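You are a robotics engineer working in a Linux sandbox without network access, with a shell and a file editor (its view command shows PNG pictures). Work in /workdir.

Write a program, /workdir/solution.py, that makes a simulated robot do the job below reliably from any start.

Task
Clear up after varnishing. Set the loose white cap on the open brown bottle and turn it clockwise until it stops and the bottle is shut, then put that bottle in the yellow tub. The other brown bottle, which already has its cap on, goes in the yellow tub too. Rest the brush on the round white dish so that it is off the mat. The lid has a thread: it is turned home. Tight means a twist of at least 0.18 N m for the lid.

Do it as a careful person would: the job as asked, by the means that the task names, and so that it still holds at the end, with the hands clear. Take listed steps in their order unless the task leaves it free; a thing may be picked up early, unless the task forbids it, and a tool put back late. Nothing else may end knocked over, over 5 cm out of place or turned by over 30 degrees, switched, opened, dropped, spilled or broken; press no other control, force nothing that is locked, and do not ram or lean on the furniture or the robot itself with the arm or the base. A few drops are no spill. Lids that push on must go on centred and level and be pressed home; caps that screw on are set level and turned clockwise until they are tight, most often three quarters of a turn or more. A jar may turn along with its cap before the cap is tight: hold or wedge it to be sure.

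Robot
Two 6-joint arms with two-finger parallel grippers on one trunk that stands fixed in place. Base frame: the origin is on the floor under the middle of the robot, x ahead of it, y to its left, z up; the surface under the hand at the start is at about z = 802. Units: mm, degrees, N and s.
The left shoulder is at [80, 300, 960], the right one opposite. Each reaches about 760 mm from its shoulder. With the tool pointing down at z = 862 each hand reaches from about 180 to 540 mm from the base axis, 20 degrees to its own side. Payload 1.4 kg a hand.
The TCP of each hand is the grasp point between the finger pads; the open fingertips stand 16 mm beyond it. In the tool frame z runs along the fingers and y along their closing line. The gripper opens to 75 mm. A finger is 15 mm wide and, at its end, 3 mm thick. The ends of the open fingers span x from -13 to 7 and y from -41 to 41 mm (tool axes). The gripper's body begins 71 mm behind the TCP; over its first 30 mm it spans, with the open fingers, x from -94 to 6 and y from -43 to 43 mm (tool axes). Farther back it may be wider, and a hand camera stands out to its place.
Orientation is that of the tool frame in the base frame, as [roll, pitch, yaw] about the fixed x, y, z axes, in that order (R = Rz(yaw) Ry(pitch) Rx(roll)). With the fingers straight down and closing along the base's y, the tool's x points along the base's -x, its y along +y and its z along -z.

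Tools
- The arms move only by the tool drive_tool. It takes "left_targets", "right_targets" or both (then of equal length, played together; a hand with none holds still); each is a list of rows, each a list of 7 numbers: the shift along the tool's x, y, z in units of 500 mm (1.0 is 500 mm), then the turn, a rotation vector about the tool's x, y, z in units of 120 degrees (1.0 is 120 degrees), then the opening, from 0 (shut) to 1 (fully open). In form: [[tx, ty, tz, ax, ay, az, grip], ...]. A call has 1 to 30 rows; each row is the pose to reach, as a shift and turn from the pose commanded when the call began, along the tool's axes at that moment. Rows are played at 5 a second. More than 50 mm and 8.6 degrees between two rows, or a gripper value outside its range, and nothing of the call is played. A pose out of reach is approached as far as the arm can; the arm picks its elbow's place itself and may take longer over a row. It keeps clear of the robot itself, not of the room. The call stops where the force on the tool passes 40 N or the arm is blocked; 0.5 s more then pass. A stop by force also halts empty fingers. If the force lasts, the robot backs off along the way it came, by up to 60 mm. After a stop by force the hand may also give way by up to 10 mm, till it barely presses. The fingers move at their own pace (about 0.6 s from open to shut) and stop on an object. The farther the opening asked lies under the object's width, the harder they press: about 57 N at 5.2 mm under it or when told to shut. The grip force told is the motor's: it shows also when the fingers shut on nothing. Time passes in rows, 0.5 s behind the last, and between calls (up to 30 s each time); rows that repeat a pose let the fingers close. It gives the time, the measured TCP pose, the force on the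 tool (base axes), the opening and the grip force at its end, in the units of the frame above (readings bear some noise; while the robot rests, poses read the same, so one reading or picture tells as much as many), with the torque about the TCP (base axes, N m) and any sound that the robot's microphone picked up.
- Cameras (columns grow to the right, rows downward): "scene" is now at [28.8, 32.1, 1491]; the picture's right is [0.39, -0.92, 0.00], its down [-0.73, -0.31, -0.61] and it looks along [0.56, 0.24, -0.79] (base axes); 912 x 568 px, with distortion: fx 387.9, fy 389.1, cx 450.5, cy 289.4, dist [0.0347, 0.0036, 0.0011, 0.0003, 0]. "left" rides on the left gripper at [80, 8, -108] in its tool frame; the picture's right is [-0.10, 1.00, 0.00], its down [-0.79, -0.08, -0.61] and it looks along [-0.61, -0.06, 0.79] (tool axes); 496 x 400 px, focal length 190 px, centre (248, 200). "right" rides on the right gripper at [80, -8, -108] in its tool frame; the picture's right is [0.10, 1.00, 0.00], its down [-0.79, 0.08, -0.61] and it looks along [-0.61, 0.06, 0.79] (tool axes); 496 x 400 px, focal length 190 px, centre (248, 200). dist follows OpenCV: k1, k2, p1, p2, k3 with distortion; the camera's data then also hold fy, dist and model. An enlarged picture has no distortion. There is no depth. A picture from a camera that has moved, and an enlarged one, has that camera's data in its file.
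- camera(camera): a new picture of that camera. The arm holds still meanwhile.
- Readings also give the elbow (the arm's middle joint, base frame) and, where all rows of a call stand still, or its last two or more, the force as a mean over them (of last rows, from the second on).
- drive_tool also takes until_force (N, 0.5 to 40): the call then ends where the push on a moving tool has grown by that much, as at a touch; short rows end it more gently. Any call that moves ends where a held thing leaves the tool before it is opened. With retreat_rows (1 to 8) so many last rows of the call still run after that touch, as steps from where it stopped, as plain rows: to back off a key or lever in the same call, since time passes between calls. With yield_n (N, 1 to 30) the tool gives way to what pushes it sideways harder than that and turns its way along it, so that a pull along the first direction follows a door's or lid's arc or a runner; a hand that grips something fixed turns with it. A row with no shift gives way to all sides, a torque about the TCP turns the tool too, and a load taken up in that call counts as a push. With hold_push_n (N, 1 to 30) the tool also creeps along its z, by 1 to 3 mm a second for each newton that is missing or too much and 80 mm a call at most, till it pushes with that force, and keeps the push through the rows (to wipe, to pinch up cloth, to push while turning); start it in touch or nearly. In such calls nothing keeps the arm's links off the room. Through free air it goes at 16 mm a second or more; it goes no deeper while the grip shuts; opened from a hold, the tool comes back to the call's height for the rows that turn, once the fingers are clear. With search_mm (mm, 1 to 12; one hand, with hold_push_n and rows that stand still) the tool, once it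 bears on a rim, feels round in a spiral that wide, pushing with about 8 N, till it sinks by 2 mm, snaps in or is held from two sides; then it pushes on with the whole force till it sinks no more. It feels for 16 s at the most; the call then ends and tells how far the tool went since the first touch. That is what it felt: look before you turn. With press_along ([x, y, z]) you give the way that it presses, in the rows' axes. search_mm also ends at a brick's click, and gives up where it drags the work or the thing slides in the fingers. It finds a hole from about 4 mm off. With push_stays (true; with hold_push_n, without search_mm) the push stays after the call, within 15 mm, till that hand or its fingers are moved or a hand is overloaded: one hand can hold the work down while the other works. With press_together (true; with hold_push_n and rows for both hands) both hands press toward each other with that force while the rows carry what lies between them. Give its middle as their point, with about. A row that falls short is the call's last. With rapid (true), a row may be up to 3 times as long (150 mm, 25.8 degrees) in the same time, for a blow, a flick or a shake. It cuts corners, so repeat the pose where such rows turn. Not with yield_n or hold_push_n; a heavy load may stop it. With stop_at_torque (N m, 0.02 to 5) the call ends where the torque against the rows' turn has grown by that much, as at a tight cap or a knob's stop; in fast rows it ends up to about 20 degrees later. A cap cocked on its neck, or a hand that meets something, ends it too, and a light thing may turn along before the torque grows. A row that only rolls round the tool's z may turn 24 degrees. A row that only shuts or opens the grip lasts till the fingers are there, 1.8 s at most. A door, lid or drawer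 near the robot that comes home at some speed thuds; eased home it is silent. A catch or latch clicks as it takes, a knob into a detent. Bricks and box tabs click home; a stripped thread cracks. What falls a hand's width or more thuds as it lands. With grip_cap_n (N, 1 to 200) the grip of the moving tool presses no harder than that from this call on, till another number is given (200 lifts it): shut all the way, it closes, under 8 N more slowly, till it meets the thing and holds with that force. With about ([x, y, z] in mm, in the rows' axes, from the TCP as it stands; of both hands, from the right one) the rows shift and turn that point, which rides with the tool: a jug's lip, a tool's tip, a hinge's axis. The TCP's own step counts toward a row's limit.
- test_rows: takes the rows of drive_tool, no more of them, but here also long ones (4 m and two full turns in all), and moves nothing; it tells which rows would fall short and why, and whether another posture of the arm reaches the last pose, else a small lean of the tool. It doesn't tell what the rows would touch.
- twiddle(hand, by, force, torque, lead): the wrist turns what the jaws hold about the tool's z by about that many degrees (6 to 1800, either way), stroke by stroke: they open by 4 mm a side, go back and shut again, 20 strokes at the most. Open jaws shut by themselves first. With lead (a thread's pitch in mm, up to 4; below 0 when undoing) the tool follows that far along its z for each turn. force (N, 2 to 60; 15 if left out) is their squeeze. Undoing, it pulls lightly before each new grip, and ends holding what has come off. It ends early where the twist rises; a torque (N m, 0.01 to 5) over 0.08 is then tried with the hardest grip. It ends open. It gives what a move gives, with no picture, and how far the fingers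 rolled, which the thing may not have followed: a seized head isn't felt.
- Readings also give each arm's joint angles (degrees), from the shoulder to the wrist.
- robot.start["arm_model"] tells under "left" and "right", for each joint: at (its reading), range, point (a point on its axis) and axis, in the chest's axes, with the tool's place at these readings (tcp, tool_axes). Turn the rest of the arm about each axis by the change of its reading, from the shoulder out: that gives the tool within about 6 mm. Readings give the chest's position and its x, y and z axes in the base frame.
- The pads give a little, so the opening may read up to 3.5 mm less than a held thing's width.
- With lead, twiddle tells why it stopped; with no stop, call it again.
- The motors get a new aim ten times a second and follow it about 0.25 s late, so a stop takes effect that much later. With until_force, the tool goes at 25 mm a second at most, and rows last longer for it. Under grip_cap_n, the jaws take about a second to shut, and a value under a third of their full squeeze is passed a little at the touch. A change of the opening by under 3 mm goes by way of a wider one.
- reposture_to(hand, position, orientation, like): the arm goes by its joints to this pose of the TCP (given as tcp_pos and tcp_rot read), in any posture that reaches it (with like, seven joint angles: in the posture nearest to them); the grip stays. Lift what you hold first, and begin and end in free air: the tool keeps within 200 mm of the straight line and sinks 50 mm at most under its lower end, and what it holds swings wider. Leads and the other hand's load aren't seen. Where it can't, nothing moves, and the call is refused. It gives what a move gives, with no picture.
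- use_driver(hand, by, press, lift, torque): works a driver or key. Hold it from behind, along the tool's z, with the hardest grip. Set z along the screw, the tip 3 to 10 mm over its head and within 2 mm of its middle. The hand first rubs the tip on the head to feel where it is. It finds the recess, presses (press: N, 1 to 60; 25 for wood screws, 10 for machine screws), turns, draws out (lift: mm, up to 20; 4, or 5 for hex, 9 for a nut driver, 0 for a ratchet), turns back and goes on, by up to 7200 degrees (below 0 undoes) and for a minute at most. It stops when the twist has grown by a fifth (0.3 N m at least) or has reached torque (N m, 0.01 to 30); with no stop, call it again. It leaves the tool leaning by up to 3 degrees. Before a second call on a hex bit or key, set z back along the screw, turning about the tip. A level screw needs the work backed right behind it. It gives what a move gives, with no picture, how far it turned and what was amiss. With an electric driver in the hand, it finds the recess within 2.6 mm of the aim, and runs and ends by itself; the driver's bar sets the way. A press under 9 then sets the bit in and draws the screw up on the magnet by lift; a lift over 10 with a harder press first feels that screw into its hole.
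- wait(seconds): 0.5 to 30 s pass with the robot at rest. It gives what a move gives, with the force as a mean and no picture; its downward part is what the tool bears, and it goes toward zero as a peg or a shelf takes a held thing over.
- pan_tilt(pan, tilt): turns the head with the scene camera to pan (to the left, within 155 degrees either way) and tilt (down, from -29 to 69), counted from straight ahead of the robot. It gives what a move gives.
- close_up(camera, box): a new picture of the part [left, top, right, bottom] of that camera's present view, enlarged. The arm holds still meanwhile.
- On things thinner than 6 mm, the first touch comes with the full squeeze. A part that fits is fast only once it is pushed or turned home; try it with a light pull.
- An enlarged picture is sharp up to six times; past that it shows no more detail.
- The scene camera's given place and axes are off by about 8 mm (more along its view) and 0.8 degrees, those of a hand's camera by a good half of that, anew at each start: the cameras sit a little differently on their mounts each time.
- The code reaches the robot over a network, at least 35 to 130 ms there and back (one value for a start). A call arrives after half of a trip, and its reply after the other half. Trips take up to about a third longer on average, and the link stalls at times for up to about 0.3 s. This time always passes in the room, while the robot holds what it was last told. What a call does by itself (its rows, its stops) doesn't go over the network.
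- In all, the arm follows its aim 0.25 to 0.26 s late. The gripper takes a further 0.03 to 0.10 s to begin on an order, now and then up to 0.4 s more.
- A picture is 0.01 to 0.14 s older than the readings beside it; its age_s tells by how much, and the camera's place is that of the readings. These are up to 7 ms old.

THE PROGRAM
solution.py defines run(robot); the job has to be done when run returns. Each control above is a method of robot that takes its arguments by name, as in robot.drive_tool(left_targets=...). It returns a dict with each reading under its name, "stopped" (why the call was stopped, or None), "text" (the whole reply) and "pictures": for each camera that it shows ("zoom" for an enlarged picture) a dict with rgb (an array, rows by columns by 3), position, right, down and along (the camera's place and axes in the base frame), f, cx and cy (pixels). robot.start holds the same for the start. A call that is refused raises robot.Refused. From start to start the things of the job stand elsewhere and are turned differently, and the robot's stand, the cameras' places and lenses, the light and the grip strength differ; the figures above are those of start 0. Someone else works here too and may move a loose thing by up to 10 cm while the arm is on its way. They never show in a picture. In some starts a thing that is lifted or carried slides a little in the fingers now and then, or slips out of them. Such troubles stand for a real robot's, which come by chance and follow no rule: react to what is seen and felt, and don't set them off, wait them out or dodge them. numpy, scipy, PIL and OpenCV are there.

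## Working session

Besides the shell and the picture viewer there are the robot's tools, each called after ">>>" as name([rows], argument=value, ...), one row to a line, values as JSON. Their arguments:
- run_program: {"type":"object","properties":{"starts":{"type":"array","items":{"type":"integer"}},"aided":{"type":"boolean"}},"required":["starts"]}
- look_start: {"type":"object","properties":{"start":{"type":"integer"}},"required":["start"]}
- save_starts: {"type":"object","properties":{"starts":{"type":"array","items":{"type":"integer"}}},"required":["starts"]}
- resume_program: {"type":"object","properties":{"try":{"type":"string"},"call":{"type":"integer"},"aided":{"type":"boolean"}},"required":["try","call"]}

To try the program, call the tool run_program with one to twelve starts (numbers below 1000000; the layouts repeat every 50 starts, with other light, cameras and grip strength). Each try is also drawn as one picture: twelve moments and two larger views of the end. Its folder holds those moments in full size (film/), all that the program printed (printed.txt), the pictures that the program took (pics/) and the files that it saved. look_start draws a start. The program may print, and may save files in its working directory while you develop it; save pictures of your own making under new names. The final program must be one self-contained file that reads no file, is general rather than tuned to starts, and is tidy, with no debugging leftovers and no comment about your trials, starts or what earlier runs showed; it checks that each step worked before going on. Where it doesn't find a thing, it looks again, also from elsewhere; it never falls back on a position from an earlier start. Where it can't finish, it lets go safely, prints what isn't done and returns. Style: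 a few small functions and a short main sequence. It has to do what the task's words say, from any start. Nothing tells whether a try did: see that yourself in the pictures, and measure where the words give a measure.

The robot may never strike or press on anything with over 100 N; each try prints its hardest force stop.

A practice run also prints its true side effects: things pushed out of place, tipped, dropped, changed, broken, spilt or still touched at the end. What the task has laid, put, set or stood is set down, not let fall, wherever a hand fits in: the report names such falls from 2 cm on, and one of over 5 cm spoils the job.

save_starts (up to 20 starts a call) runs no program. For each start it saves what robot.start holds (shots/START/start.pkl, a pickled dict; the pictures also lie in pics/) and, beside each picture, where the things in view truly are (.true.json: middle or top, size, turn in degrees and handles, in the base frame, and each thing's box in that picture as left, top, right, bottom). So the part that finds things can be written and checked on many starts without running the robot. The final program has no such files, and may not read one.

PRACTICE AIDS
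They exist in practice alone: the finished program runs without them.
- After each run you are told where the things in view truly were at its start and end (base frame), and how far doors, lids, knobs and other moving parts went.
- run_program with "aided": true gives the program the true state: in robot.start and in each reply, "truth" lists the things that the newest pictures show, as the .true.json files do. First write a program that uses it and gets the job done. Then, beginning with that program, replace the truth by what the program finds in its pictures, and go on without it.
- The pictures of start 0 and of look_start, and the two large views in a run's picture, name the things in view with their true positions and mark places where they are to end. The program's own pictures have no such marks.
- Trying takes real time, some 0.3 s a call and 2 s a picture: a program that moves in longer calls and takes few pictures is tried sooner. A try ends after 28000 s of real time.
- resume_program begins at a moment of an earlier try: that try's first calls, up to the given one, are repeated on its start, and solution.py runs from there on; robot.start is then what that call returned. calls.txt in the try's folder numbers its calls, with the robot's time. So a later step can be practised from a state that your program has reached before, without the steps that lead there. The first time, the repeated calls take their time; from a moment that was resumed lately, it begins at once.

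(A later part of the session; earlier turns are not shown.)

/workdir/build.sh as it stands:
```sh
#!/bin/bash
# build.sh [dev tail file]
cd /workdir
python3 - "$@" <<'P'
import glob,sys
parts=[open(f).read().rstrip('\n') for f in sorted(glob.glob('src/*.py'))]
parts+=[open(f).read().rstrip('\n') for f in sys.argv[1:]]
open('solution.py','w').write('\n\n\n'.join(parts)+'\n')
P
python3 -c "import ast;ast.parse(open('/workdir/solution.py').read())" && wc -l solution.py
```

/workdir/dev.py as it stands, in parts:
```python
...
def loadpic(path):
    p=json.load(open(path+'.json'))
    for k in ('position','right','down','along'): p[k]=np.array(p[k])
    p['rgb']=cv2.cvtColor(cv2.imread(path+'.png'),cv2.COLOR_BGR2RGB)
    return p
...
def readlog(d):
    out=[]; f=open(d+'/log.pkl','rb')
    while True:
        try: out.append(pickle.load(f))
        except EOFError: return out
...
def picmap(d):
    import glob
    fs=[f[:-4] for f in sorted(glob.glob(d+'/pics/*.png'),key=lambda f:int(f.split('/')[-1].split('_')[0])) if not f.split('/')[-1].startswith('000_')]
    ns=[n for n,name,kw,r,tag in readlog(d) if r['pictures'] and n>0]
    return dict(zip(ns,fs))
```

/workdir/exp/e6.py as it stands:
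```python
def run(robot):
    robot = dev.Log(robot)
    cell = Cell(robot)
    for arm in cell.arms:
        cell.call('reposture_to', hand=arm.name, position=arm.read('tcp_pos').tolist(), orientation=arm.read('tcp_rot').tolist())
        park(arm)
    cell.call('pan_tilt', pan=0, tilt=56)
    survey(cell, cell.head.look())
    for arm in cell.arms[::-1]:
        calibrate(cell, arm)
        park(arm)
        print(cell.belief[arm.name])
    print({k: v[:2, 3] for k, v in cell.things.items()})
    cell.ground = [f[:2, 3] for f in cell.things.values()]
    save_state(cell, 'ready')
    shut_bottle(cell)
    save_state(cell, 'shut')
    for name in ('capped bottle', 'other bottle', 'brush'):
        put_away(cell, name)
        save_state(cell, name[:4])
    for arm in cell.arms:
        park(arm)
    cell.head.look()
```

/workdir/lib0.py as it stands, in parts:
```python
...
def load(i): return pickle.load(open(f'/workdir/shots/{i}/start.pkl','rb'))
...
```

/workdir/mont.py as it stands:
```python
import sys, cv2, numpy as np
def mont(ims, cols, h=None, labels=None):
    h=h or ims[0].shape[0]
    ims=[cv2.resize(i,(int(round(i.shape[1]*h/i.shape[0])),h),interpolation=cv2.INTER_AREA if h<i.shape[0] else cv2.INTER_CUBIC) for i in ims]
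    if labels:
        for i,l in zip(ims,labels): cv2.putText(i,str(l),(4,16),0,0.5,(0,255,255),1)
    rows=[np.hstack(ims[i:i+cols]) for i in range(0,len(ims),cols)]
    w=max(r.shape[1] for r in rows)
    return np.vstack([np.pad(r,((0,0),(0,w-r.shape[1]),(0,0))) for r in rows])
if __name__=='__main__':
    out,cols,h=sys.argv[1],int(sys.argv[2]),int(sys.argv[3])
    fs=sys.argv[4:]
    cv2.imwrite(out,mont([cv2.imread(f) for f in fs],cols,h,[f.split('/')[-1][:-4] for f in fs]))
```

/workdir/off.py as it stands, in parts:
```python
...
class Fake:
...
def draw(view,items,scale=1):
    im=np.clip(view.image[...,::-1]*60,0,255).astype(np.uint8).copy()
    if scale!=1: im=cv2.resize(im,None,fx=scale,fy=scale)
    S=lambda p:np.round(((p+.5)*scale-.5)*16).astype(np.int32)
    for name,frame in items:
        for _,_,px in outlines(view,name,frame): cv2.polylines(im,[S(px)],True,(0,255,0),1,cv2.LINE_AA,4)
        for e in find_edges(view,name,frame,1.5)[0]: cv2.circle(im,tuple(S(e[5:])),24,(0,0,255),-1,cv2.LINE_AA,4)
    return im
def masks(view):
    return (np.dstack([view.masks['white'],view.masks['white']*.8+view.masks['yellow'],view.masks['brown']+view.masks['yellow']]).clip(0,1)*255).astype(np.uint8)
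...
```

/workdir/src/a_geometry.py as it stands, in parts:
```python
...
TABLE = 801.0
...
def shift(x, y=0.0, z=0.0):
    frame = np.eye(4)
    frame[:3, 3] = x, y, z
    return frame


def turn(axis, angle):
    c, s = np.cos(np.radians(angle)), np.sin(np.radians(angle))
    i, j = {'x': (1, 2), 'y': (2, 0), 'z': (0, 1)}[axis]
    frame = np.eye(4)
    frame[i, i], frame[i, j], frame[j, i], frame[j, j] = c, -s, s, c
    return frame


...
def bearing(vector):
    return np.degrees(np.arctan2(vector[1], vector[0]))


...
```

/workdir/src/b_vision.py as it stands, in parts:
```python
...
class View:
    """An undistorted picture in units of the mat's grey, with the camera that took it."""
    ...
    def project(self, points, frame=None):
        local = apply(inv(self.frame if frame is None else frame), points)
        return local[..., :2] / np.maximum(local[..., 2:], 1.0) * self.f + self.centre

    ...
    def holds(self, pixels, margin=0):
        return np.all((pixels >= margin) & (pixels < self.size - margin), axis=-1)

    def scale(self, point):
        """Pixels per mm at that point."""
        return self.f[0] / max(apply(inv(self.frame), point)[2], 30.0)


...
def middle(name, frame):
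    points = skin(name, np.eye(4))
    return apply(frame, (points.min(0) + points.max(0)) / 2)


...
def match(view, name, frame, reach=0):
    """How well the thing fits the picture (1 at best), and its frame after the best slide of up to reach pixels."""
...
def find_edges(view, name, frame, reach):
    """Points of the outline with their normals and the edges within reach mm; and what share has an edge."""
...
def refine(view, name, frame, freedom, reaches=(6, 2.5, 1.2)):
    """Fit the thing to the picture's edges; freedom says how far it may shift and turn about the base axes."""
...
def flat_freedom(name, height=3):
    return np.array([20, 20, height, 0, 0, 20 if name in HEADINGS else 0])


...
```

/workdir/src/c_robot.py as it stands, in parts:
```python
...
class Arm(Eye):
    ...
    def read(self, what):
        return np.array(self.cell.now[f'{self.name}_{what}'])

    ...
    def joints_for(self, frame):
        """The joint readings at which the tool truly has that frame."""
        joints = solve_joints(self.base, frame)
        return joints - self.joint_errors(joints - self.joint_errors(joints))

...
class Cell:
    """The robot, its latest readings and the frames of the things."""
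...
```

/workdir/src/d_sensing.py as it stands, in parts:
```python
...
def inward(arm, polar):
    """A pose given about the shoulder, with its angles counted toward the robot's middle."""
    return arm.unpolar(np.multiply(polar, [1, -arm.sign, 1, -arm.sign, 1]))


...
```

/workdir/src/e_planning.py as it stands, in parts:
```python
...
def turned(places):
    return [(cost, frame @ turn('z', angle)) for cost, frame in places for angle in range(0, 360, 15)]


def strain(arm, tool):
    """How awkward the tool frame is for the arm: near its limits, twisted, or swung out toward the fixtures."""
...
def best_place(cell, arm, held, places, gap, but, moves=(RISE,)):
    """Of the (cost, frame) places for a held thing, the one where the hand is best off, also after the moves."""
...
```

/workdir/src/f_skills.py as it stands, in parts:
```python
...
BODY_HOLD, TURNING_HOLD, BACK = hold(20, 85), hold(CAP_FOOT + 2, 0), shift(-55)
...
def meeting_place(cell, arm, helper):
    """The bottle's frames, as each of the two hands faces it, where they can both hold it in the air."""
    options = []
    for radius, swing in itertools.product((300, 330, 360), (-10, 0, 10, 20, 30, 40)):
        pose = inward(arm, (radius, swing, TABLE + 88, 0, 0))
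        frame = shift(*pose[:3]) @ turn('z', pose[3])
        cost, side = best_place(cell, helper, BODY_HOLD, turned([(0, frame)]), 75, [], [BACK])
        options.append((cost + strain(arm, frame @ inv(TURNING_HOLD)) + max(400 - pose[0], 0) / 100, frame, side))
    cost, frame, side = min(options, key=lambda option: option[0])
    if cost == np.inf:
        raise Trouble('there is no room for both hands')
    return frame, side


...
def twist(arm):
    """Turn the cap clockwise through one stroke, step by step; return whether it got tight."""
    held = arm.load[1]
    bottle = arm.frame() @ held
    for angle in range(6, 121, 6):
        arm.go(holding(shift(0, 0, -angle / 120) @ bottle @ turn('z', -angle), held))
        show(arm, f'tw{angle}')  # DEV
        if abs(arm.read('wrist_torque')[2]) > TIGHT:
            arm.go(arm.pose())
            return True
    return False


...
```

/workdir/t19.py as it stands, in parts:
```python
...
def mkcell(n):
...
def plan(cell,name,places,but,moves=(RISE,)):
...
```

```bash
cd /workdir && cat > t21.py <<'P'
exec(open('t19.py').read().split("def plan(")[0])
cell=mkcell(5); cell.things={}
arm,helper=cell.arms
for z in (88,70):
  for radius, swing in itertools.product((300, 330, 360, 390), (10, 20, 30, 40, 50)):
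        pose = inward(arm, (radius, swing, TABLE + z, 0, 0))
        frame = shift(*pose[:3]) @ turn('z', pose[3])
        cost, side = best_place(cell, helper, BODY_HOLD, turned([(0, frame)]), 75, [], [BACK])
        print(z,radius,swing,pose[:2].round(),f'{strain(arm, frame @ inv(TURNING_HOLD)):.1f}',arm.joints_for(frame@inv(TURNING_HOLD)).round()[1:4],f'{cost:.1f}', side is not None and (round(bearing(side[:,0])),helper.joints_for(side@inv(BODY_HOLD)).round()))
P
python3 t21.py
```

```text
88 300 10 [ 355. -248.] 0.1 [16. 73. 91.] 0.1 (-80, array([-55.,  44.,  88., -37.,  25.,   2.]))
88 300 20 [ 342. -197.] 0.1 [16. 73. 91.] 0.5 (-85, array([-51.,  37., 101., -43.,  34.,   3.]))
88 300 30 [ 320. -150.] 0.1 [16. 73. 91.] 1.1 (-90, array([-47.,  31., 112., -47.,  43.,   5.]))
88 300 40 [ 290. -107.] 0.1 [16. 73. 91.] 2.2 (-95, array([-44.,  25., 122., -51.,  51.,   6.]))
88 300 50 [253. -70.] 0.1 [16. 73. 91.] 3.7 (-100, array([-42.,  19., 132., -53.,  58.,   8.]))
88 330 10 [ 385. -243.] 0.1 [23. 63. 93.] 0.1 (-65, array([-57.,  44.,  88., -38.,   8.,   1.]))
88 330 20 [ 370. -187.] 0.1 [23. 63. 93.] 0.4 (-85, array([-47.,  39.,  97., -41.,  38.,   4.]))
88 330 30 [ 346. -135.] 0.1 [23. 63. 93.] 1.1 (-90, array([-43.,  32., 110., -46.,  47.,   5.]))
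88 330 40 [313. -88.] 0.1 [23. 63. 93.] 2.3 (-95, array([-39.,  26., 121., -49.,  56.,   7.]))
88 330 50 [272. -47.] 0.1 [23. 63. 93.] 4.0 (-100, array([-36.,  19., 132., -51.,  63.,  10.]))
88 360 10 [ 415. -237.] inf [31. 52. 97.] 0.0 (-50, array([-59.,  45.,  85., -36.,  -9.,  -1.]))
88 360 20 [ 398. -177.] inf [31. 52. 97.] 0.3 (-85, array([-43.,  41.,  94., -39.,  41.,   4.]))
88 360 30 [ 372. -120.] inf [31. 52. 97.] 1.1 (-90, array([-39.,  33., 107., -43.,  51.,   6.]))
88 360 40 [336. -69.] inf [31. 52. 97.] 2.5 (-95, array([-34.,  26., 119., -46.,  60.,   9.]))
88 360 50 [291. -24.] inf [31. 52. 97.] 4.3 (-100, array([-31.,  19., 131., -46.,  69.,  13.]))
88 390 10 [ 444. -232.] inf [ 40.  37. 102.] 0.0 (-50, array([-56.,  47.,  81., -34.,  -6.,  -0.]))
88 390 20 [ 426. -167.] inf [ 40.  37. 102.] 0.3 (-70, array([-45.,  39.,  97., -42.,  25.,   2.]))
88 390 30 [ 398. -105.] inf [ 40.  37. 102.] 1.1 (-90, array([-35.,  35., 103., -41.,  55.,   7.]))
88 390 40 [359. -49.] inf [ 40.  37. 102.] 2.5 (-80, array([-34.,  23., 126., -53.,  46.,   5.]))
88 390 50 [311.  -1.] inf [ 40.  37. 102.] 4.6 (-85, array([-29.,  15., 139., -57.,  56.,   7.]))
70 300 10 [ 355. -248.] 0.0 [16. 77. 87.] 1.7 (-80, array([-55.,  46.,  88., -40.,  25.,   2.]))
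70 300 20 [ 342. -197.] 0.0 [16. 77. 87.] 2.1 (-85, array([-51.,  40., 101., -46.,  34.,   3.]))
70 300 30 [ 320. -150.] 0.0 [16. 77. 87.] 2.7 (-90, array([-47.,  35., 112., -51.,  43.,   5.]))
70 300 40 [ 290. -107.] 0.0 [16. 77. 87.] 3.8 (-95, array([-44.,  29., 123., -55.,  51.,   6.]))
70 300 50 [253. -70.] 0.0 [16. 77. 87.] 5.3 (-100, array([-42.,  24., 133., -58.,  58.,   8.]))
70 330 10 [ 385. -243.] 0.0 [23. 68. 89.] 1.6 (-65, array([-57.,  46.,  89., -41.,   8.,   1.]))
70 330 20 [ 370. -187.] 0.0 [23. 68. 89.] 2.0 (-85, array([-47.,  42.,  98., -44.,  38.,   4.]))
70 330 30 [ 346. -135.] 0.0 [23. 68. 89.] 2.7 (-90, array([-43.,  35., 110., -49.,  47.,   5.]))
70 330 40 [313. -88.] 0.0 [23. 68. 89.] 4.0 (-95, array([-39.,  30., 121., -53.,  56.,   7.]))
70 330 50 [272. -47.] 0.0 [23. 68. 89.] 5.7 (-100, array([-36.,  24., 132., -56.,  63.,  10.]))
70 360 10 [ 415. -237.] 0.2 [30. 57. 92.] 1.6 (-50, array([-59.,  48.,  85., -39.,  -9.,  -1.]))
70 360 20 [ 398. -177.] 0.2 [30. 57. 92.] 1.9 (-85, array([-43.,  43.,  94., -42.,  41.,   4.]))
70 360 30 [ 372. -120.] 0.2 [30. 57. 92.] 2.7 (-90, array([-39.,  37., 107., -47.,  51.,   6.]))
70 360 40 [336. -69.] 0.2 [30. 57. 92.] 4.1 (-95, array([-34.,  30., 120., -51.,  60.,   9.]))
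70 360 50 [291. -24.] 0.2 [30. 57. 92.] 6.0 (-100, array([-31.,  23., 131., -51.,  69.,  13.]))
70 390 10 [ 444. -232.] inf [39. 43. 97.] 1.6 (-50, array([-56.,  50.,  81., -37.,  -6.,  -0.]))
70 390 20 [ 426. -167.] inf [39. 43. 97.] 1.9 (-70, array([-45.,  42.,  97., -45.,  25.,   2.]))
70 390 30 [ 398. -105.] inf [39. 43. 97.] 2.7 (-90, array([-35.,  38., 104., -44.,  55.,   7.]))
70 390 40 [359. -49.] inf [39. 43. 97.] 4.2 (-80, array([-34.,  28., 127., -58.,  46.,   5.]))
70 390 50 [311.  -1.] inf [39. 43. 97.] 6.3 (-85, array([-29.,  21., 140., -63.,  56.,   7.]))
```

```bash
cd /workdir && sed -i 's/itertools.product((300, 330, 360), (-10, 0, 10, 20, 30, 40))/itertools.product((300, 330), (15, 20, 25, 30))/' src/f_skills.py && sed -i "s/        show(arm, f'tw{angle}')  # DEV/        print(f'{arm.read(\"wrist_torque\")[2]:.2f}', end=' ')  # DEV/" src/f_skills.py && ./build.sh exp/head.py exp/e6.py
```

```text
1165 solution.py
```

>>> run_program(starts=[5], aided=true)

```text
start 5: the program crashed; ended at 364 s after 216 calls; force stops 0; side effects: glue brush is still touched; picture: runs/016_start5/film.png
truly, at the start (base frame, mm): varnish bottle middle [326.0, -129.0, 839.0], turned -63.0 degrees; yellow parts tub middle [523.0, 69.0, 829.0], turned -88.0 degrees; varnish bottle middle [352.0, 30.0, 835.0], turned -90.0 degrees; glue brush middle [376.0, 226.0, 808.0], turned -137.0 degrees; glue dish middle [576.0, 272.0, 816.0], turned -140.0 degrees; lid middle [472.0, -210.0, 807.0], turned -90.0 degrees; long spacer block middle [570.0, -486.0, 825.0], turned -90.0 degrees; lid middle [352.0, 30.0, 867.0], turned -90.0 degrees; taped riser block middle [602.0, 612.0, 881.0], turned -90.0 degrees; short stop block middle [585.0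, 688.0, 980.0], turned -110.0 degrees
truly, at the end (base frame, mm): varnish bottle middle [508.0, 37.0, 843.0], turned -54.0 degrees; yellow parts tub middle [523.0, 69.0, 829.0], turned -88.0 degrees; varnish bottle middle [535.0, 107.0, 839.0], turned -74.0 degrees; glue brush middle [587.0, 274.0, 907.0], turned 178.0 degrees; glue dish middle [576.0, 272.0, 816.0], turned -140.0 degrees; lid middle [535.0, 107.0, 871.0], turned -74.0 degrees; lid middle [508.0, 37.0, 880.0], turned 77.0 degrees; taped riser block middle [602.0, 612.0, 881.0], turned -90.0 degrees; long stop block middle [922.0, 392.0, 979.0], turned -76.0 degrees; short stop block middle [585.0, 688.0, 980.0], turned -110.0 degrees; long spacer block middle [570.0, -486.0, 825.0], turned -90.0 degrees
2 0.06 0.09 0.10 0.11 0.07 0.09 0.07 0.09 0.09 0.08 0.07 0.06 0.10 0.10 0.07    settled 11 [-0.76 -0.86  0.48  0.05 -0.14]
0.13 0.07 0.12 0.10 0.09 0.10 0.11 0.10 0.10 0.09 0.10 0.13 0.19 0.30 0.32 0.42    settled 1 [-0.31  0.17 -1.38  0.22 -0.38]
STATE shut after call 165
   right sees tub at [531.34  71.87 801.  ] z 802.8 moved 3.3 q 0.63
   settled 1 [-0.41 -0.67  0.5   0.03 -0.04]
set        t302.2 pose [512.34  36.05 889.24  31.83  43.67] lag [ 0.02  1.26  0.34  0.95 -0.1  -0.05] F [1.8 1.2 4.1] M [-0.07  0.06  0.04] gap 24.5  
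STATE capp after call 176
   left sees other bottle at [361.96  27.86 801.  ] z 801.5 moved 3.2 q 0.90
   settled 0 [-0.13  1.04 -1.33  0.04 -0.39]
at other bottle t325.7 pose [358.43  32.3  875.36 -44.96  36.61] lag [ 0.07  0.44  0.46 -0.56  0.03  0.03] F [-0.2  0.1  2.2] M [0.07 0.03 0.  ] gap 50.0  
lifted     t329.7 pose [356.83  32.67 971.3  -45.18  36.09] lag [-0.15 -0.79 -0.46 -0.02 -0.1  -0.12] F [ 1.7 -1.  -2.3] M [-0.04 -0.05 -0.01] gap 23.9  
   scene sees tub at [531.56  69.13 801.  ] z 801.9 moved 3.3 q 0.69
   settled 1 [-0.66  0.23 -0.96 -0.04 -0.18]
set        t340.8 pose [539.63 105.19 877.33 -28.86  35.93] lag [-0.    1.04  0.17  0.54  0.04 -0.11] F [-1.2  1.3  2.7] M [0.   0.07 0.01] gap 23.9  
STATE othe after call 198
   left sees brush at [388.52 230.11 801.  ] z 792.6 moved 0.8 q 0.67
   settled 0 [-0.81  0.29 -0.49 -0.13 -0.06]
at brush   t355.1 pose [370.14 214.6  818.61  41.83  29.94] lag [ 0.08  0.66  0.22 -0.23  0.06  0.19] F [-3.5  0.6  2. ] M [0.01 0.07 0.02] gap 62.6  
lifted     t359.6 pose [368.27 216.09 914.55  41.83  29.84] lag [ 0.13 -0.74 -0.62  0.28  0.1  -0.08] F [-0.5  0.4 -3. ] M [ 0.01 -0.03  0.03] gap 37.0  
Traceback (most recent call last):
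  File "solution.py", line 1161, in run
    put_away(cell, name)
    ~~~~~~~~^^^^^^^^^^^^
  File "solution.py", line 982, in put_away
    set_down(cell, *fetch(cell, name))
                    ~~~~~^^^^^^^^^^^^
  File "solution.py", line 974, in fetch
    goal = bring(cell, arm)
  File "solution.py", line 944, in bring
    if sight(cell, HOMES[name], arm) < 12:
       ~~~~~^^^^^^^^^^^^^^^^^^^^^^^^
  File "solution.py", line 888, in sight
    raise Trouble(f'the {name} is not to be seen')
<run_path>.Trouble: the dish is not to be seen
```

View /workdir/runs/016_start5/film.png

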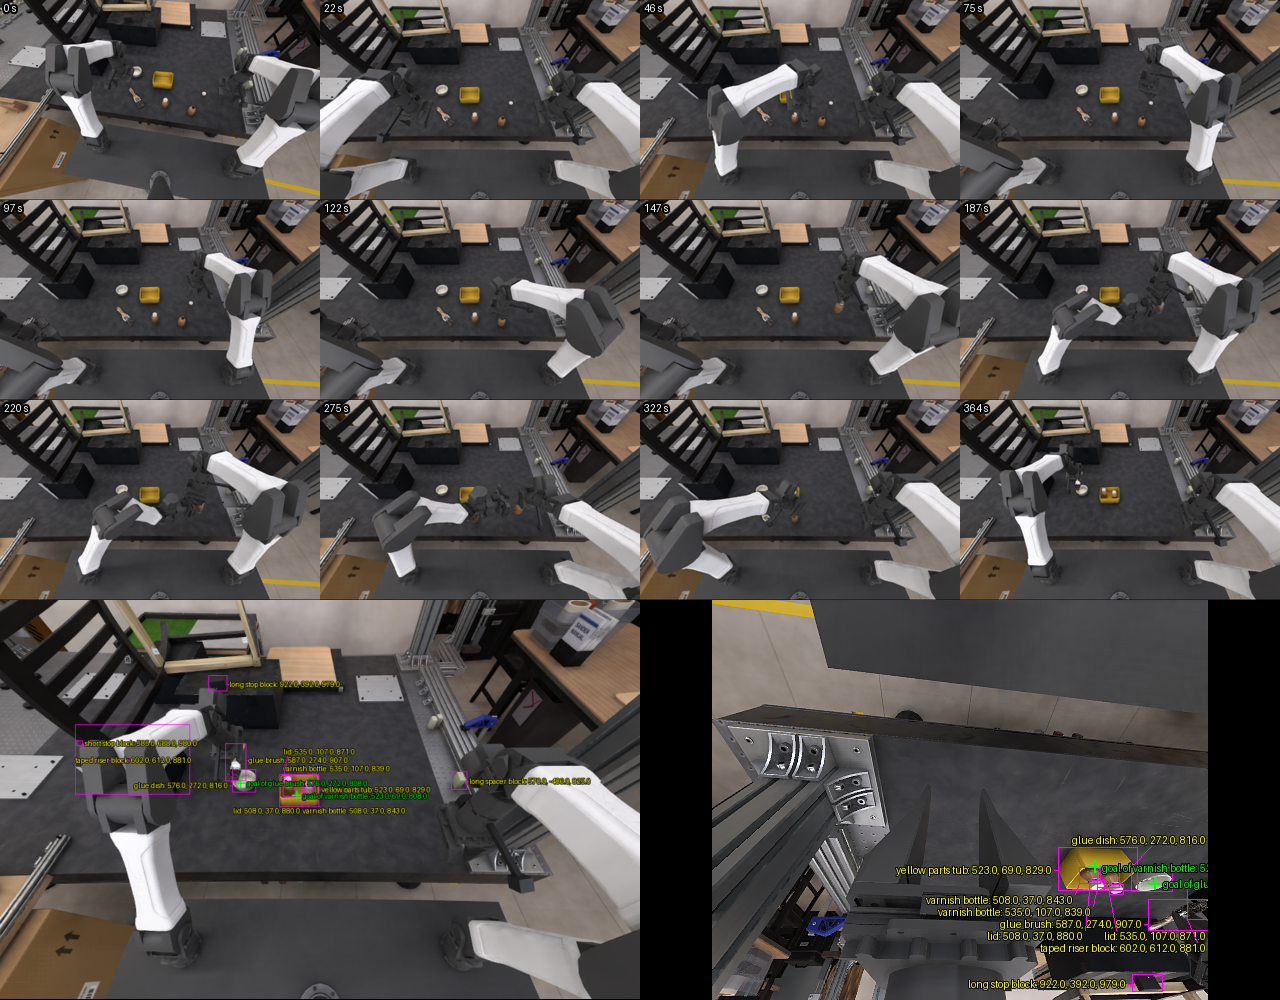

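```bash
cd /workdir; cut -c1-230 runs/016_start5/printed.txt | head -40; ls runs/016_start5/pics/*.png | tail -22
```

```text
learned left 4
learned left 2
learned left 4
learned left 2
[ -0.28   0.69  -1.66  -1.69   0.03   0.93   0.07  -0.12  -0.01 -11.17  -1.21   7.81  -0.4   -0.02   0.04]
learned right 5
learned right 5
learned right 5
learned right 2
[-0.32 -0.18 -0.25 -1.31 -0.5   0.11  0.23 -0.02  0.1   4.79  2.42  3.94  0.05 -0.21  0.06]
{'tub': array([531.3 ,  69.05]), 'open bottle': array([ 334.32, -127.83]), 'other bottle': array([361.15,  31.07]), 'dish': array([586.31, 272.17]), 'brush': array([388.49, 229.5 ]), 'cap': array([ 479.22, -208.99])}
STATE ready after call 48
   right sees cap at [ 478.26 -209.02  801.  ] z 797.1 moved 1.0 q 0.81
   settled 0 [-0.91  0.39  1.11  0.09  0.01]
at cap     t100.8 pose [ 477.23 -208.66  819.5    15.09   10.01] lag [ 0.17  0.93  0.14 -0.3   0.04 -0.05] F [1.  0.2 1.8] M [ 0.    0.03 -0.03] gap 49.8  
lifted     t104.9 pose [ 475.56 -210.53  915.26   14.98    9.51] lag [ 0.19 -0.89 -0.47  0.19  0.02  0.04] F [-6.4 -1.1 -4. ] M [ 0.02 -0.1  -0.03] gap 24.3  
   right sees open bottle at [ 331.98 -124.53  801.  ] z 799.3 moved 3.3 q 0.87
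STATE over after call 59
   aim: bottle [-0.27 -0.57  0.02] cap [ 2.25 -0.06  0.02] 0.5416666666666666
   settled 3 [-0.24 -0.22  0.11 -0.19  0.06]
   peck 0 [ 1.01 -0.84 -1.18]
   aim: bottle [ 0.73 -1.01  0.05] cap [-0.43  0.14 -0.02] 0.5416666666666666
   settled 3 [ 0.   -0.2  -0.26 -0.09 -0.04]
   peck 0 [-0.97  1.38 -5.41]
pressed    t128.7 pose [ 329.46 -129.92  889.69   74.94    9.78] lag [-0.15  0.43  1.48 -0.8  -0.45 -0.05] F [2.8 1.3 6.4] M [ 0.03  0.   -0.02] gap 24.3  
turned     t139.1 pose [ 324.67 -128.44  889.26  -14.65    9.74] lag [-0.24  1.01  0.3  -0.08  0.42  0.62] F [-0.3  0.4  3.2] M [ 0.03 -0.03  0.06] gap 24.3  
hanging    t143.4 pose [ 324.48 -129.86  985.38  -14.59    9.74] lag [ 0.   -0.37 -0.84  0.66 -0.08  0.24] F [-0.4  0.7 -1.2] M [ 0.03 -0.08  0.  ] gap 24.3  
STATE hanging after call 80
   settled 0 [-0.38  0.28 -0.11  0.05 -0.05]
   settled 0 [-0.7   0.16  0.77 -0.15 -0.06]
helper     t164.7 pose [ 374.78 -205.23  917.43  -75.15   84.94] lag [-0.18  0.87 -0.45  0.05 -0.26 -0.52] F [-3.8  5.5  2.1] M [-0.1  -0.1  -0.02] gap 74.9  
STATE both after call 89
   settled 4 [-0.68 -0.4   0.35  0.05 -0.04]
0.06 0.07 0.34 0.11 0.12 0.06 0.09 0.10 0.11 0.07 0.09 0.07 0.09 0.09 0.08 0.07 0.06 0.10 0.10 0.07    settled 11 [-0.76 -0.86  0.48  0.05 -0.14]
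0.13 0.07 0.12 0.10 0.09 0.10 0.11 0.10 0.10 0.09 0.10 0.13 0.19 0.30 0.32 0.42    settled 1 [-0.31  0.17 -1.38  0.22 -0.38]
STATE shut after call 165
   right sees tub at [531.34  71.87 801.  ] z 802.8 moved 3.3 q 0.63
   settled 1 [-0.41 -0.67  0.5   0.03 -0.04]
set        t302.2 pose [512.34  36.05 889.24  31.83  43.67] lag [ 0.02  1.26  0.34  0.95 -0.1  -0.05] F [1.8 1.2 4.1] M [-0.07  0.06  0.04] gap 24.5  
STATE capp after call 176
runs/016_start5/pics/085_right.png
runs/016_start5/pics/086_zoom.png
runs/016_start5/pics/200_right.png
runs/016_start5/pics/201_zoom.png
runs/016_start5/pics/202_zoom.png
runs/016_start5/pics/216_left.png
runs/016_start5/pics/217_zoom.png
runs/016_start5/pics/223_left.png
runs/016_start5/pics/224_scene.png
runs/016_start5/pics/225_zoom.png
runs/016_start5/pics/226_zoom.png
runs/016_start5/pics/235_left.png
runs/016_start5/pics/236_zoom.png
runs/016_start5/pics/238_zoom.png
runs/016_start5/pics/239_zoom.png
runs/016_start5/pics/245_left.png
runs/016_start5/pics/246_zoom.png
runs/016_start5/pics/247_scene.png
runs/016_start5/pics/248_zoom.png
runs/016_start5/pics/249_zoom.png
runs/016_start5/pics/250_zoom.png
runs/016_start5/pics/251_zoom.png
```

```bash
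cd /workdir && ls -ld --time-style=full-iso runs/*/film.png runs/*/solution.py | awk '{print $7,$9}' | cut -c1-8,19-80 | sort | head -60; ls -l --time-style=full-iso runs/016_start5/ runs/016_start5/pics | awk '{print $7,$9}' | cut -c1-8,19-80 | grep -v json | head -70
```

```text
00:00:00 runs/003_start0/film.png
00:00:00 runs/004_start2/film.png
00:00:00 runs/005_start19/film.png
00:00:00 runs/005_start2/film.png
00:00:00 runs/005_start7/film.png
00:00:00 runs/006_start14/film.png
00:00:00 runs/006_start19/film.png
00:00:00 runs/006_start2/film.png
00:00:00 runs/006_start20/film.png
00:00:00 runs/006_start34/film.png
00:00:00 runs/006_start7/film.png
00:00:00 runs/007_start35/film.png
00:00:00 runs/008_start35/film.png
00:00:00 runs/009_start35/film.png
00:00:00 runs/010_start35/film.png
00:00:00 runs/011_start7/film.png
00:00:00 runs/012_start7/film.png
00:00:00 runs/013_start7/film.png
00:00:00 runs/014_start7/film.png
00:00:00 runs/015_start5/film.png
00:00:00 runs/016_start5/film.png
17:38:02 runs/003_start0/solution.py
17:42:55 runs/004_start2/solution.py
17:46:03 runs/005_start2/solution.py
17:46:06 runs/005_start7/solution.py
17:46:07 runs/005_start19/solution.py
17:57:14 runs/006_start34/solution.py
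17:57:15 runs/006_start19/solution.py
17:57:16 runs/006_start14/solution.py
17:57:18 runs/006_start20/solution.py
17:57:52 runs/006_start2/solution.py
17:57:53 runs/006_start7/solution.py
18:13:32 runs/007_start35/solution.py
18:16:23 runs/008_start35/solution.py
18:19:22 runs/009_start35/solution.py
18:23:56 runs/010_start35/solution.py
18:29:58 runs/011_start7/solution.py
18:37:03 runs/012_start7/solution.py
18:44:23 runs/013_start7/solution.py
18:48:27 runs/014_start7/solution.py
19:04:04 runs/015_start5/solution.py
19:24:02 runs/016_start5/solution.py
 
 
19:31:03 both.pkl
00:00:00 calls.txt
19:37:32 capp.pkl
19:40:38 film
00:00:00 film.png
19:29:57 hanging.pkl
19:39:46 log.pkl
19:38:52 othe.pkl
19:28:17 over.pkl
19:39:46 pics
19:39:46 printed.txt
19:27:28 ready.pkl
19:36:50 shut.pkl
19:24:02 solution.py
 
 
 
00:00:00 000_left.png
00:00:00 000_right.png
00:00:00 000_scene.png
00:00:00 010_scene.png
00:00:00 011_zoom.png
00:00:00 012_zoom.png
00:00:00 013_zoom.png
00:00:00 014_zoom.png
00:00:00 015_zoom.png
00:00:00 016_zoom.png
00:00:00 017_zoom.png
00:00:00 018_zoom.png
00:00:00 019_zoom.png
00:00:00 020_zoom.png
00:00:00 021_zoom.png
00:00:00 026_zoom.png
00:00:00 028_zoom.png
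00:00:00 030_zoom.png
00:00:00 033_left.png
00:00:00 035_left.png
00:00:00 038_left.png
00:00:00 040_left.png
00:00:00 048_zoom.png
00:00:00 050_right.png
00:00:00 053_right.png
00:00:00 056_right.png
00:00:00 058_right.png
00:00:00 063_right.png
00:00:00 064_zoom.png
00:00:00 073_right.png
00:00:00 074_zoom.png
00:00:00 076_right.png
00:00:00 077_zoom.png
00:00:00 085_right.png
00:00:00 086_zoom.png
00:00:00 200_right.png
00:00:00 201_zoom.png
00:00:00 202_zoom.png
00:00:00 216_left.png
00:00:00 217_zoom.png
00:00:00 223_left.png
00:00:00 224_scene.png
00:00:00 225_zoom.png
00:00:00 226_zoom.png
00:00:00 235_left.png
00:00:00 236_zoom.png
00:00:00 238_zoom.png
00:00:00 239_zoom.png
00:00:00 245_left.png
00:00:00 246_zoom.png
00:00:00 247_scene.png
```

```bash
cd /workdir && cut -c1-110 runs/016_start5/calls.txt | awk 'NR<=130' | cut -c1-60 | paste - - - 
```

```text
1 0.8 s reposture_to	2 2.4 s drive_tool	3 5.0 s drive_tool
4 5.8 s reposture_to	5 7.5 s drive_tool	6 12.9 s drive_tool
7 14.1 s pan_tilt	8 14.2 s camera	9 14.4 s close_up
10 14.9 s close_up	11 15.3 s close_up	12 15.6 s close_up
13 16.2 s close_up	14 16.3 s close_up	15 16.9 s close_up
16 17.1 s close_up	17 17.3 s close_up	18 17.5 s close_up
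19 17.7 s close_up	20 22.2 s drive_tool	21 27.4 s drive_tool
22 27.5 s close_up	23 29.2 s drive_tool	24 29.3 s close_up
25 31.5 s drive_tool	26 31.6 s close_up	27 35.9 s drive_tool
28 36.0 s camera	29 39.9 s drive_tool	30 40.0 s camera
31 45.9 s drive_tool	32 46.0 s camera	33 50.1 s drive_tool
34 50.2 s camera	35 54.9 s drive_tool	36 59.5 s drive_tool
37 61.1 s drive_tool	38 66.3 s drive_tool	39 66.5 s close_up
40 71.0 s drive_tool	41 71.1 s camera	42 75.3 s drive_tool
43 75.5 s camera	44 81.6 s drive_tool	45 81.8 s camera
46 86.0 s drive_tool	47 86.1 s camera	48 91.5 s drive_tool
49 93.0 s drive_tool	50 96.4 s drive_tool	51 96.5 s camera
52 96.6 s close_up	53 99.1 s drive_tool	54 100.8 s drive_tool
55 102.0 s drive_tool	56 104.9 s drive_tool	57 109.1 s drive_tool
58 109.2 s camera	59 109.5 s close_up	60 111.3 s drive_tool
61 111.4 s camera	62 111.6 s close_up	63 113.3 s drive_tool
64 114.1 s drive_tool	65 114.9 s drive_tool	66 115.7 s drive_tool
67 117.9 s drive_tool	68 119.9 s drive_tool	69 120.0 s camera
70 120.2 s close_up	71 122.1 s drive_tool	72 122.9 s drive_tool
73 123.7 s drive_tool	74 124.5 s drive_tool	75 127.1 s drive_tool
76 128.7 s drive_tool	77 133.9 s drive_tool	78 139.1 s drive_tool
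79 140.7 s drive_tool	80 143.4 s drive_tool	81 146.0 s drive_tool
82 147.4 s drive_tool	83 148.4 s drive_tool	84 153.6 s drive_tool
85 158.8 s drive_tool	86 161.0 s drive_tool	87 163.1 s drive_tool
88 164.7 s drive_tool	89 166.1 s drive_tool	90 167.3 s drive_tool
91 168.7 s drive_tool	92 173.1 s drive_tool	93 174.9 s drive_tool
94 175.8 s drive_tool	95 176.6 s drive_tool	96 177.5 s drive_tool
97 178.3 s drive_tool	98 179.5 s drive_tool	99 180.9 s drive_tool
100 182.3 s drive_tool	101 183.8 s drive_tool	102 185.4 s drive_tool
103 186.8 s drive_tool	104 188.2 s drive_tool	105 189.6 s drive_tool
106 191.1 s drive_tool	107 192.5 s drive_tool	108 193.9 s drive_tool
109 195.3 s drive_tool	110 196.7 s drive_tool	111 198.2 s drive_tool
112 199.6 s drive_tool	113 201.0 s drive_tool	114 202.4 s drive_tool
115 203.8 s drive_tool	116 205.2 s drive_tool	117 206.6 s drive_tool
118 208.0 s drive_tool	119 209.7 s drive_tool	120 211.1 s drive_tool
121 215.7 s drive_tool	122 220.3 s drive_tool	123 222.2 s drive_tool
124 223.0 s drive_tool	125 223.8 s drive_tool	126 224.6 s drive_tool
127 225.4 s drive_tool	128 226.2 s drive_tool	129 227.0 s drive_tool
130 227.8 s drive_tool		
```

```bash
cd /workdir && P=runs/016_start5/pics; python3 mont.py v/a.png 4 330 $P/200_right.png $P/202_zoom.png $P/216_left.png $P/223_left.png $P/235_left.png $P/239_zoom.png $P/245_left.png $P/246_zoom.png $P/247_scene.png $P/248_zoom.png $P/226_zoom.png && python3 - <<'P'
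exec(open('off.py').read())
L=dev.readlog('runs/016_start5')
for n,name,kw,r,tag in L[99:104]+L[144:153]:
    print(n,r['right_wrist_torque'],r['right_wrist_force'],r['left_wrist_torque'],r['right_joint angles'])
P
```

```text
99 [0.02, -0.18, 0.06] [-8.6, -2.8, -2.7] [-0.15, 0.06, -0.07] [20.6, 19.2, 0.0, 83.3, 79.2, 90.5, -44.2]
100 [0.08, 0.05, 0.07] [-3.9, -2.1, -1.0] [-0.08, -0.01, -0.05] [20.2, 19.8, 0.0, 82.5, 79.2, 90.7, -38.6]
101 [0.15, -0.02, 0.34] [-3.1, -2.0, -1.2] [-0.28, 0.05, -0.17] [19.6, 20.4, 0.0, 81.7, 79.9, 90.4, -35.1]
102 [0.05, 0.05, 0.11] [-4.4, -2.0, -0.5] [-0.08, 0.0, -0.08] [18.9, 20.9, 0.0, 81.0, 79.7, 90.7, -27.9]
103 [0.04, 0.06, 0.12] [-4.2, -1.7, 1.1] [-0.09, 0.01, -0.07] [18.4, 21.3, 0.0, 80.5, 79.8, 90.8, -22.6]
144 [-0.04, 0.08, 0.1] [-2.2, -0.7, -0.4] [0.0, -0.03, -0.08] [16.2, 22.2, 0.0, 80.1, 79.3, 90.7, -6.9]
145 [-0.08, 0.06, 0.1] [-2.1, -0.5, 0.5] [0.16, 0.0, -0.07] [15.4, 22.2, 0.0, 79.9, 79.4, 90.6, -1.5]
146 [0.07, 0.07, 0.09] [-2.6, 0.0, -0.6] [-0.04, -0.03, -0.09] [14.8, 22.2, 0.0, 79.9, 79.4, 90.9, 4.0]
147 [0.02, 0.16, 0.1] [4.5, 1.2, 1.4] [-0.01, -0.03, -0.02] [14.2, 21.7, 0.0, 80.6, 78.9, 91.0, 9.2]
148 [-0.01, 0.07, 0.13] [-1.2, -0.6, 0.4] [0.03, -0.01, -0.05] [13.4, 21.9, 0.0, 80.5, 79.1, 91.0, 14.6]
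149 [-0.03, 0.06, 0.19] [4.5, 1.1, 1.3] [0.0, 0.01, -0.05] [12.8, 21.7, 0.0, 80.7, 79.1, 91.1, 19.2]
150 [0.07, 0.07, 0.3] [0.4, 0.5, -1.1] [0.03, -0.01, -0.15] [12.1, 20.9, 0.0, 81.7, 78.9, 91.1, 24.5]
151 [0.08, -0.02, 0.32] [-1.4, -0.9, 0.5] [-0.08, 0.02, -0.24] [11.5, 20.6, 0.0, 82.2, 78.9, 91.1, 29.1]
152 [0.06, -0.02, 0.42] [1.1, -1.1, 0.1] [-0.06, 0.11, -0.27] [11.0, 20.0, 0.0, 83.1, 78.8, 91.3, 34.1]
```

View /workdir/v/a.png

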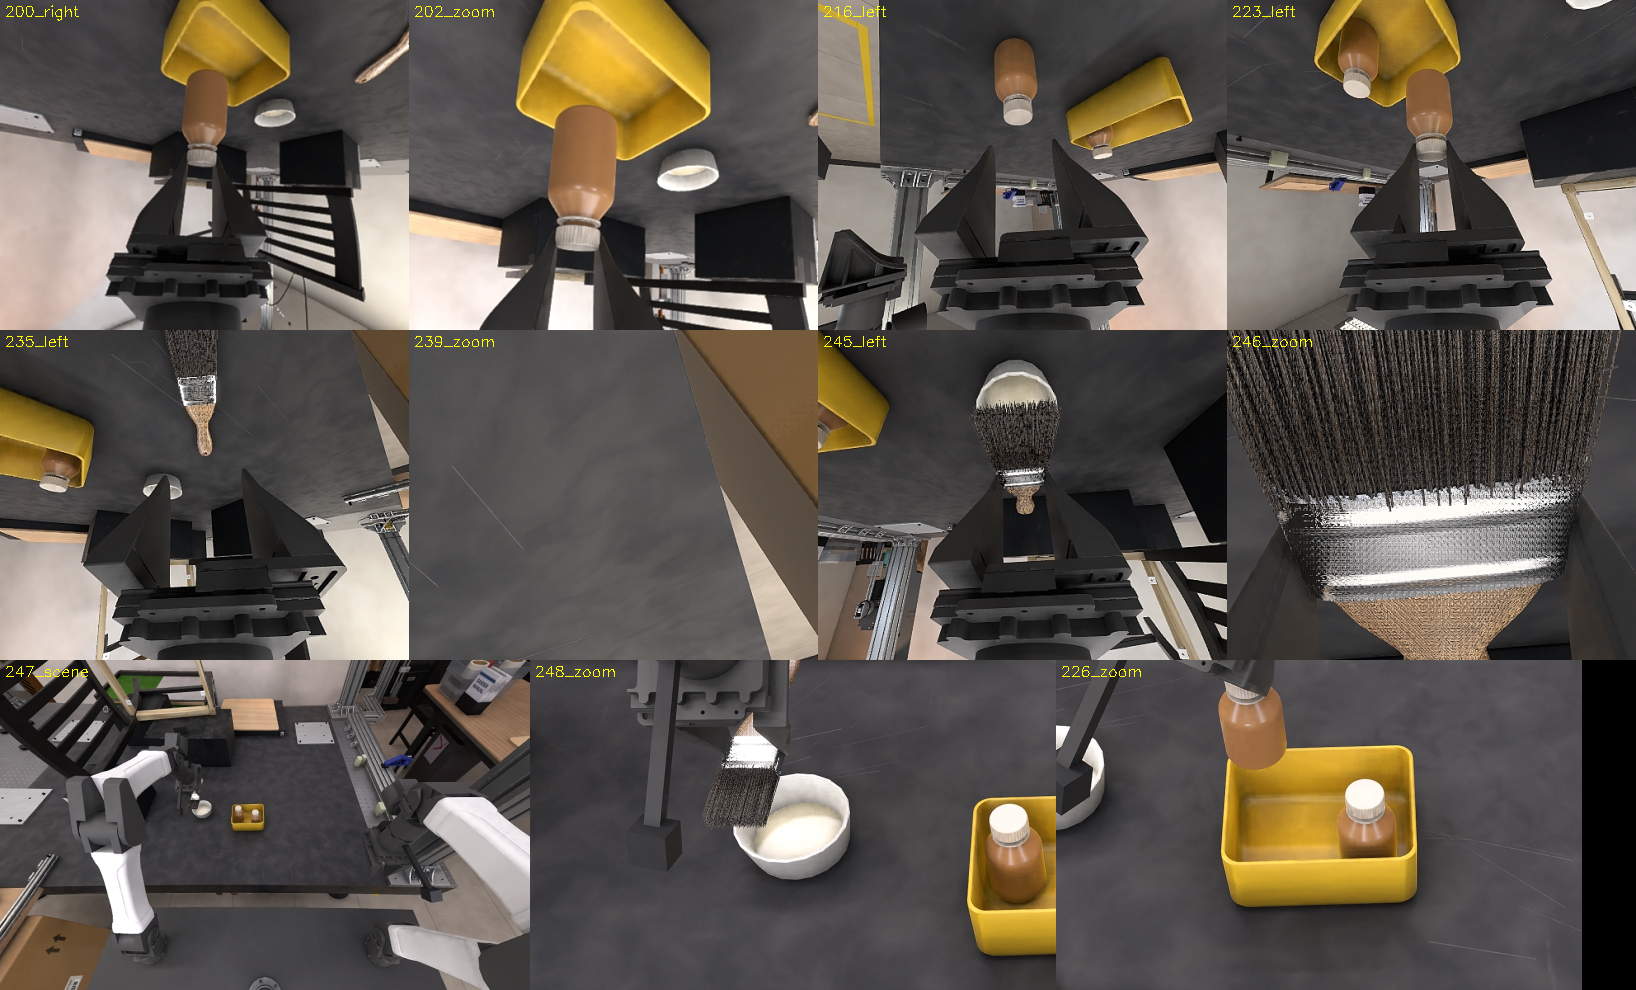

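```bash
cd /workdir && cat > t23.py <<'P'
exec(open('off.py').read())
d='runs/016_start5'
L=dev.readlog(d); pm=dev.picmap(d)
for n in (52,53,54,55,56,57,58,60,80,81,170,171,172):
    r=L[n][3]; print(n,L[n][1],[(t['name'][:5],t['centre'],t['tilt']) for t in r.get('truth',[]) if t['name']=='lid'])
print(L[216][3]['truth'][:2])
print(L[170][3]['text'])
cell=Cell(Fake(L[0][3]))
b,cell.things,cell.ground,arms=pickle.load(open(d+'/othe.pkl','rb')); cell.belief.__dict__.update(b)
ims=[]
for n,f in pm.items():
    if int(f.split('/')[-1][:3]) in (200,223,224,225,226,245,247,248,235):
        cell.now=[x[3] for x in L[:n+1] if 'head pan, tilt' in x[3]][-1]
        cam=L[n][2]['camera']; eye={'scene':cell.head,'right':cell.arms[0],'left':cell.arms[1]}[cam]
        v=View(dev.loadpic(f),eye); out=f[-10:]; items=[]
        for name in ('tub','dish','capped bottle','other bottle'):
            fr=cell.things[name]
            if v.holds(v.project(middle(name,fr))):
                g=refine(v,name,match(v,name,fr,int(8*v.scale(middle(name,fr)))+1)[1],flat_freedom(name,8))
                out+=f' | {name} m{match(v,name,g)[0]:.2f} e{find_edges(v,name,g,1.5)[1]:.2f} {(g-fr)[:3,3].round()}'; items.append((name,g))
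        print(out); ims+=[draw(v,items),masks(v)]
import mont; cv2.imwrite('v/a.png',mont.mont(ims[4:],4,300))
P
python3 t23.py
```

```text
52 close_up [('lid', [472.0, -210.0, 807.0], 0), ('lid', [352.0, 30.0, 867.0], 0)]
53 drive_tool [('lid', [472.0, -210.0, 807.0], 0), ('lid', [352.0, 30.0, 867.0], 0)]
54 drive_tool [('lid', [472.0, -210.0, 807.0], 0), ('lid', [352.0, 30.0, 867.0], 0)]
55 drive_tool [('lid', [472.0, -210.0, 807.0], 0), ('lid', [352.0, 30.0, 867.0], 0)]
56 drive_tool [('lid', [470.0, -210.0, 905.0], 1), ('lid', [352.0, 30.0, 867.0], 0)]
57 drive_tool [('lid', [330.0, -130.0, 906.0], 0), ('lid', [352.0, 30.0, 867.0], 0)]
58 camera [('lid', [330.0, -130.0, 906.0], 0), ('lid', [352.0, 30.0, 867.0], 0)]
60 drive_tool [('lid', [326.0, -127.0, 895.0], 1), ('lid', [352.0, 30.0, 867.0], 0)]
80 drive_tool [('lid', [317.0, -129.0, 974.0], 0), ('lid', [352.0, 30.0, 867.0], 0)]
81 drive_tool [('lid', [370.0, -215.0, 974.0], 0), ('lid', [352.0, 30.0, 867.0], 0)]
170 close_up [('lid', [507.0, 34.0, 969.0], 1), ('lid', [352.0, 30.0, 867.0], 0)]
171 drive_tool [('lid', [507.0, 36.0, 889.0], 1), ('lid', [352.0, 30.0, 867.0], 0)]
172 drive_tool [('lid', [507.0, 36.0, 880.0], 1), ('lid', [352.0, 30.0, 867.0], 0)]
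[{'name': 'varnish bottle', 'centre': [508.0, 37.0, 843.0], 'size': [40.0, 40.0, 76.0], 'yaw': -54.0, 'tilt': 0, 'foot_top_z': [805.0, 881.0]}, {'name': 'yellow parts tub', 'centre': [523.0, 69.0, 829.0], 'size': [130.0, 100.0, 55.0], 'yaw': -88.0, 'tilt': 0, 'foot_top_z': [801.0, 856.0]}]
1.51 times; it has an f, cx and cy of its own
/200_right | tub m0.71 e0.71 [-2.  2.  2.] | dish m0.63 e0.56 [-0.  2.  2.] | capped bottle m-0.04 e0.00 [-12.   1.   0.] | other bottle m0.06 e0.00 [14.  3.  0.]
s/223_left | tub m0.50 e0.69 [-1.  2. -0.] | capped bottle m0.82 e0.54 [-1. -1. -0.] | other bottle m-0.03 e0.00 [-11.  -2.   0.]
/224_scene | tub m0.75 e0.81 [-1. -1.  2.] | dish m0.54 e0.73 [-0. -0.  0.] | capped bottle m0.52 e0.49 [ 4. -2. -6.] | other bottle m-0.00 e0.00 [-12. -10.   0.]
s/225_zoom | tub m0.78 e0.67 [-0. -0.  1.] | capped bottle m0.63 e0.55 [ 1. -2. -3.] | other bottle m0.04 e0.00 [-10.  -9.   0.]
s/226_zoom | tub m0.78 e0.69 [-1. -0.  1.] | capped bottle m0.63 e0.54 [ 1. -2. -3.] | other bottle m0.04 e0.00 [-10.  -9.   0.]
s/235_left | tub m0.31 e0.73 [-2.  1. -0.] | dish m0.34 e0.42 [1. 1. 0.] | other bottle m0.63 e0.55 [-3.  4.  0.]
s/245_left | dish m0.56 e0.56 [  2.   0. -10.]
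/247_scene | tub m0.62 e0.85 [-2. -0.  3.] | dish m0.75 e0.56 [-2. -1.  2.] | capped bottle m0.58 e0.27 [11. -1. -1.] | other bottle m0.69 e0.52 [-3.  4.  2.]
s/248_zoom | dish m0.81 e0.44 [ 3.  2. -4.] | other bottle m0.86 e0.60 [  8.   6. -10.]
```

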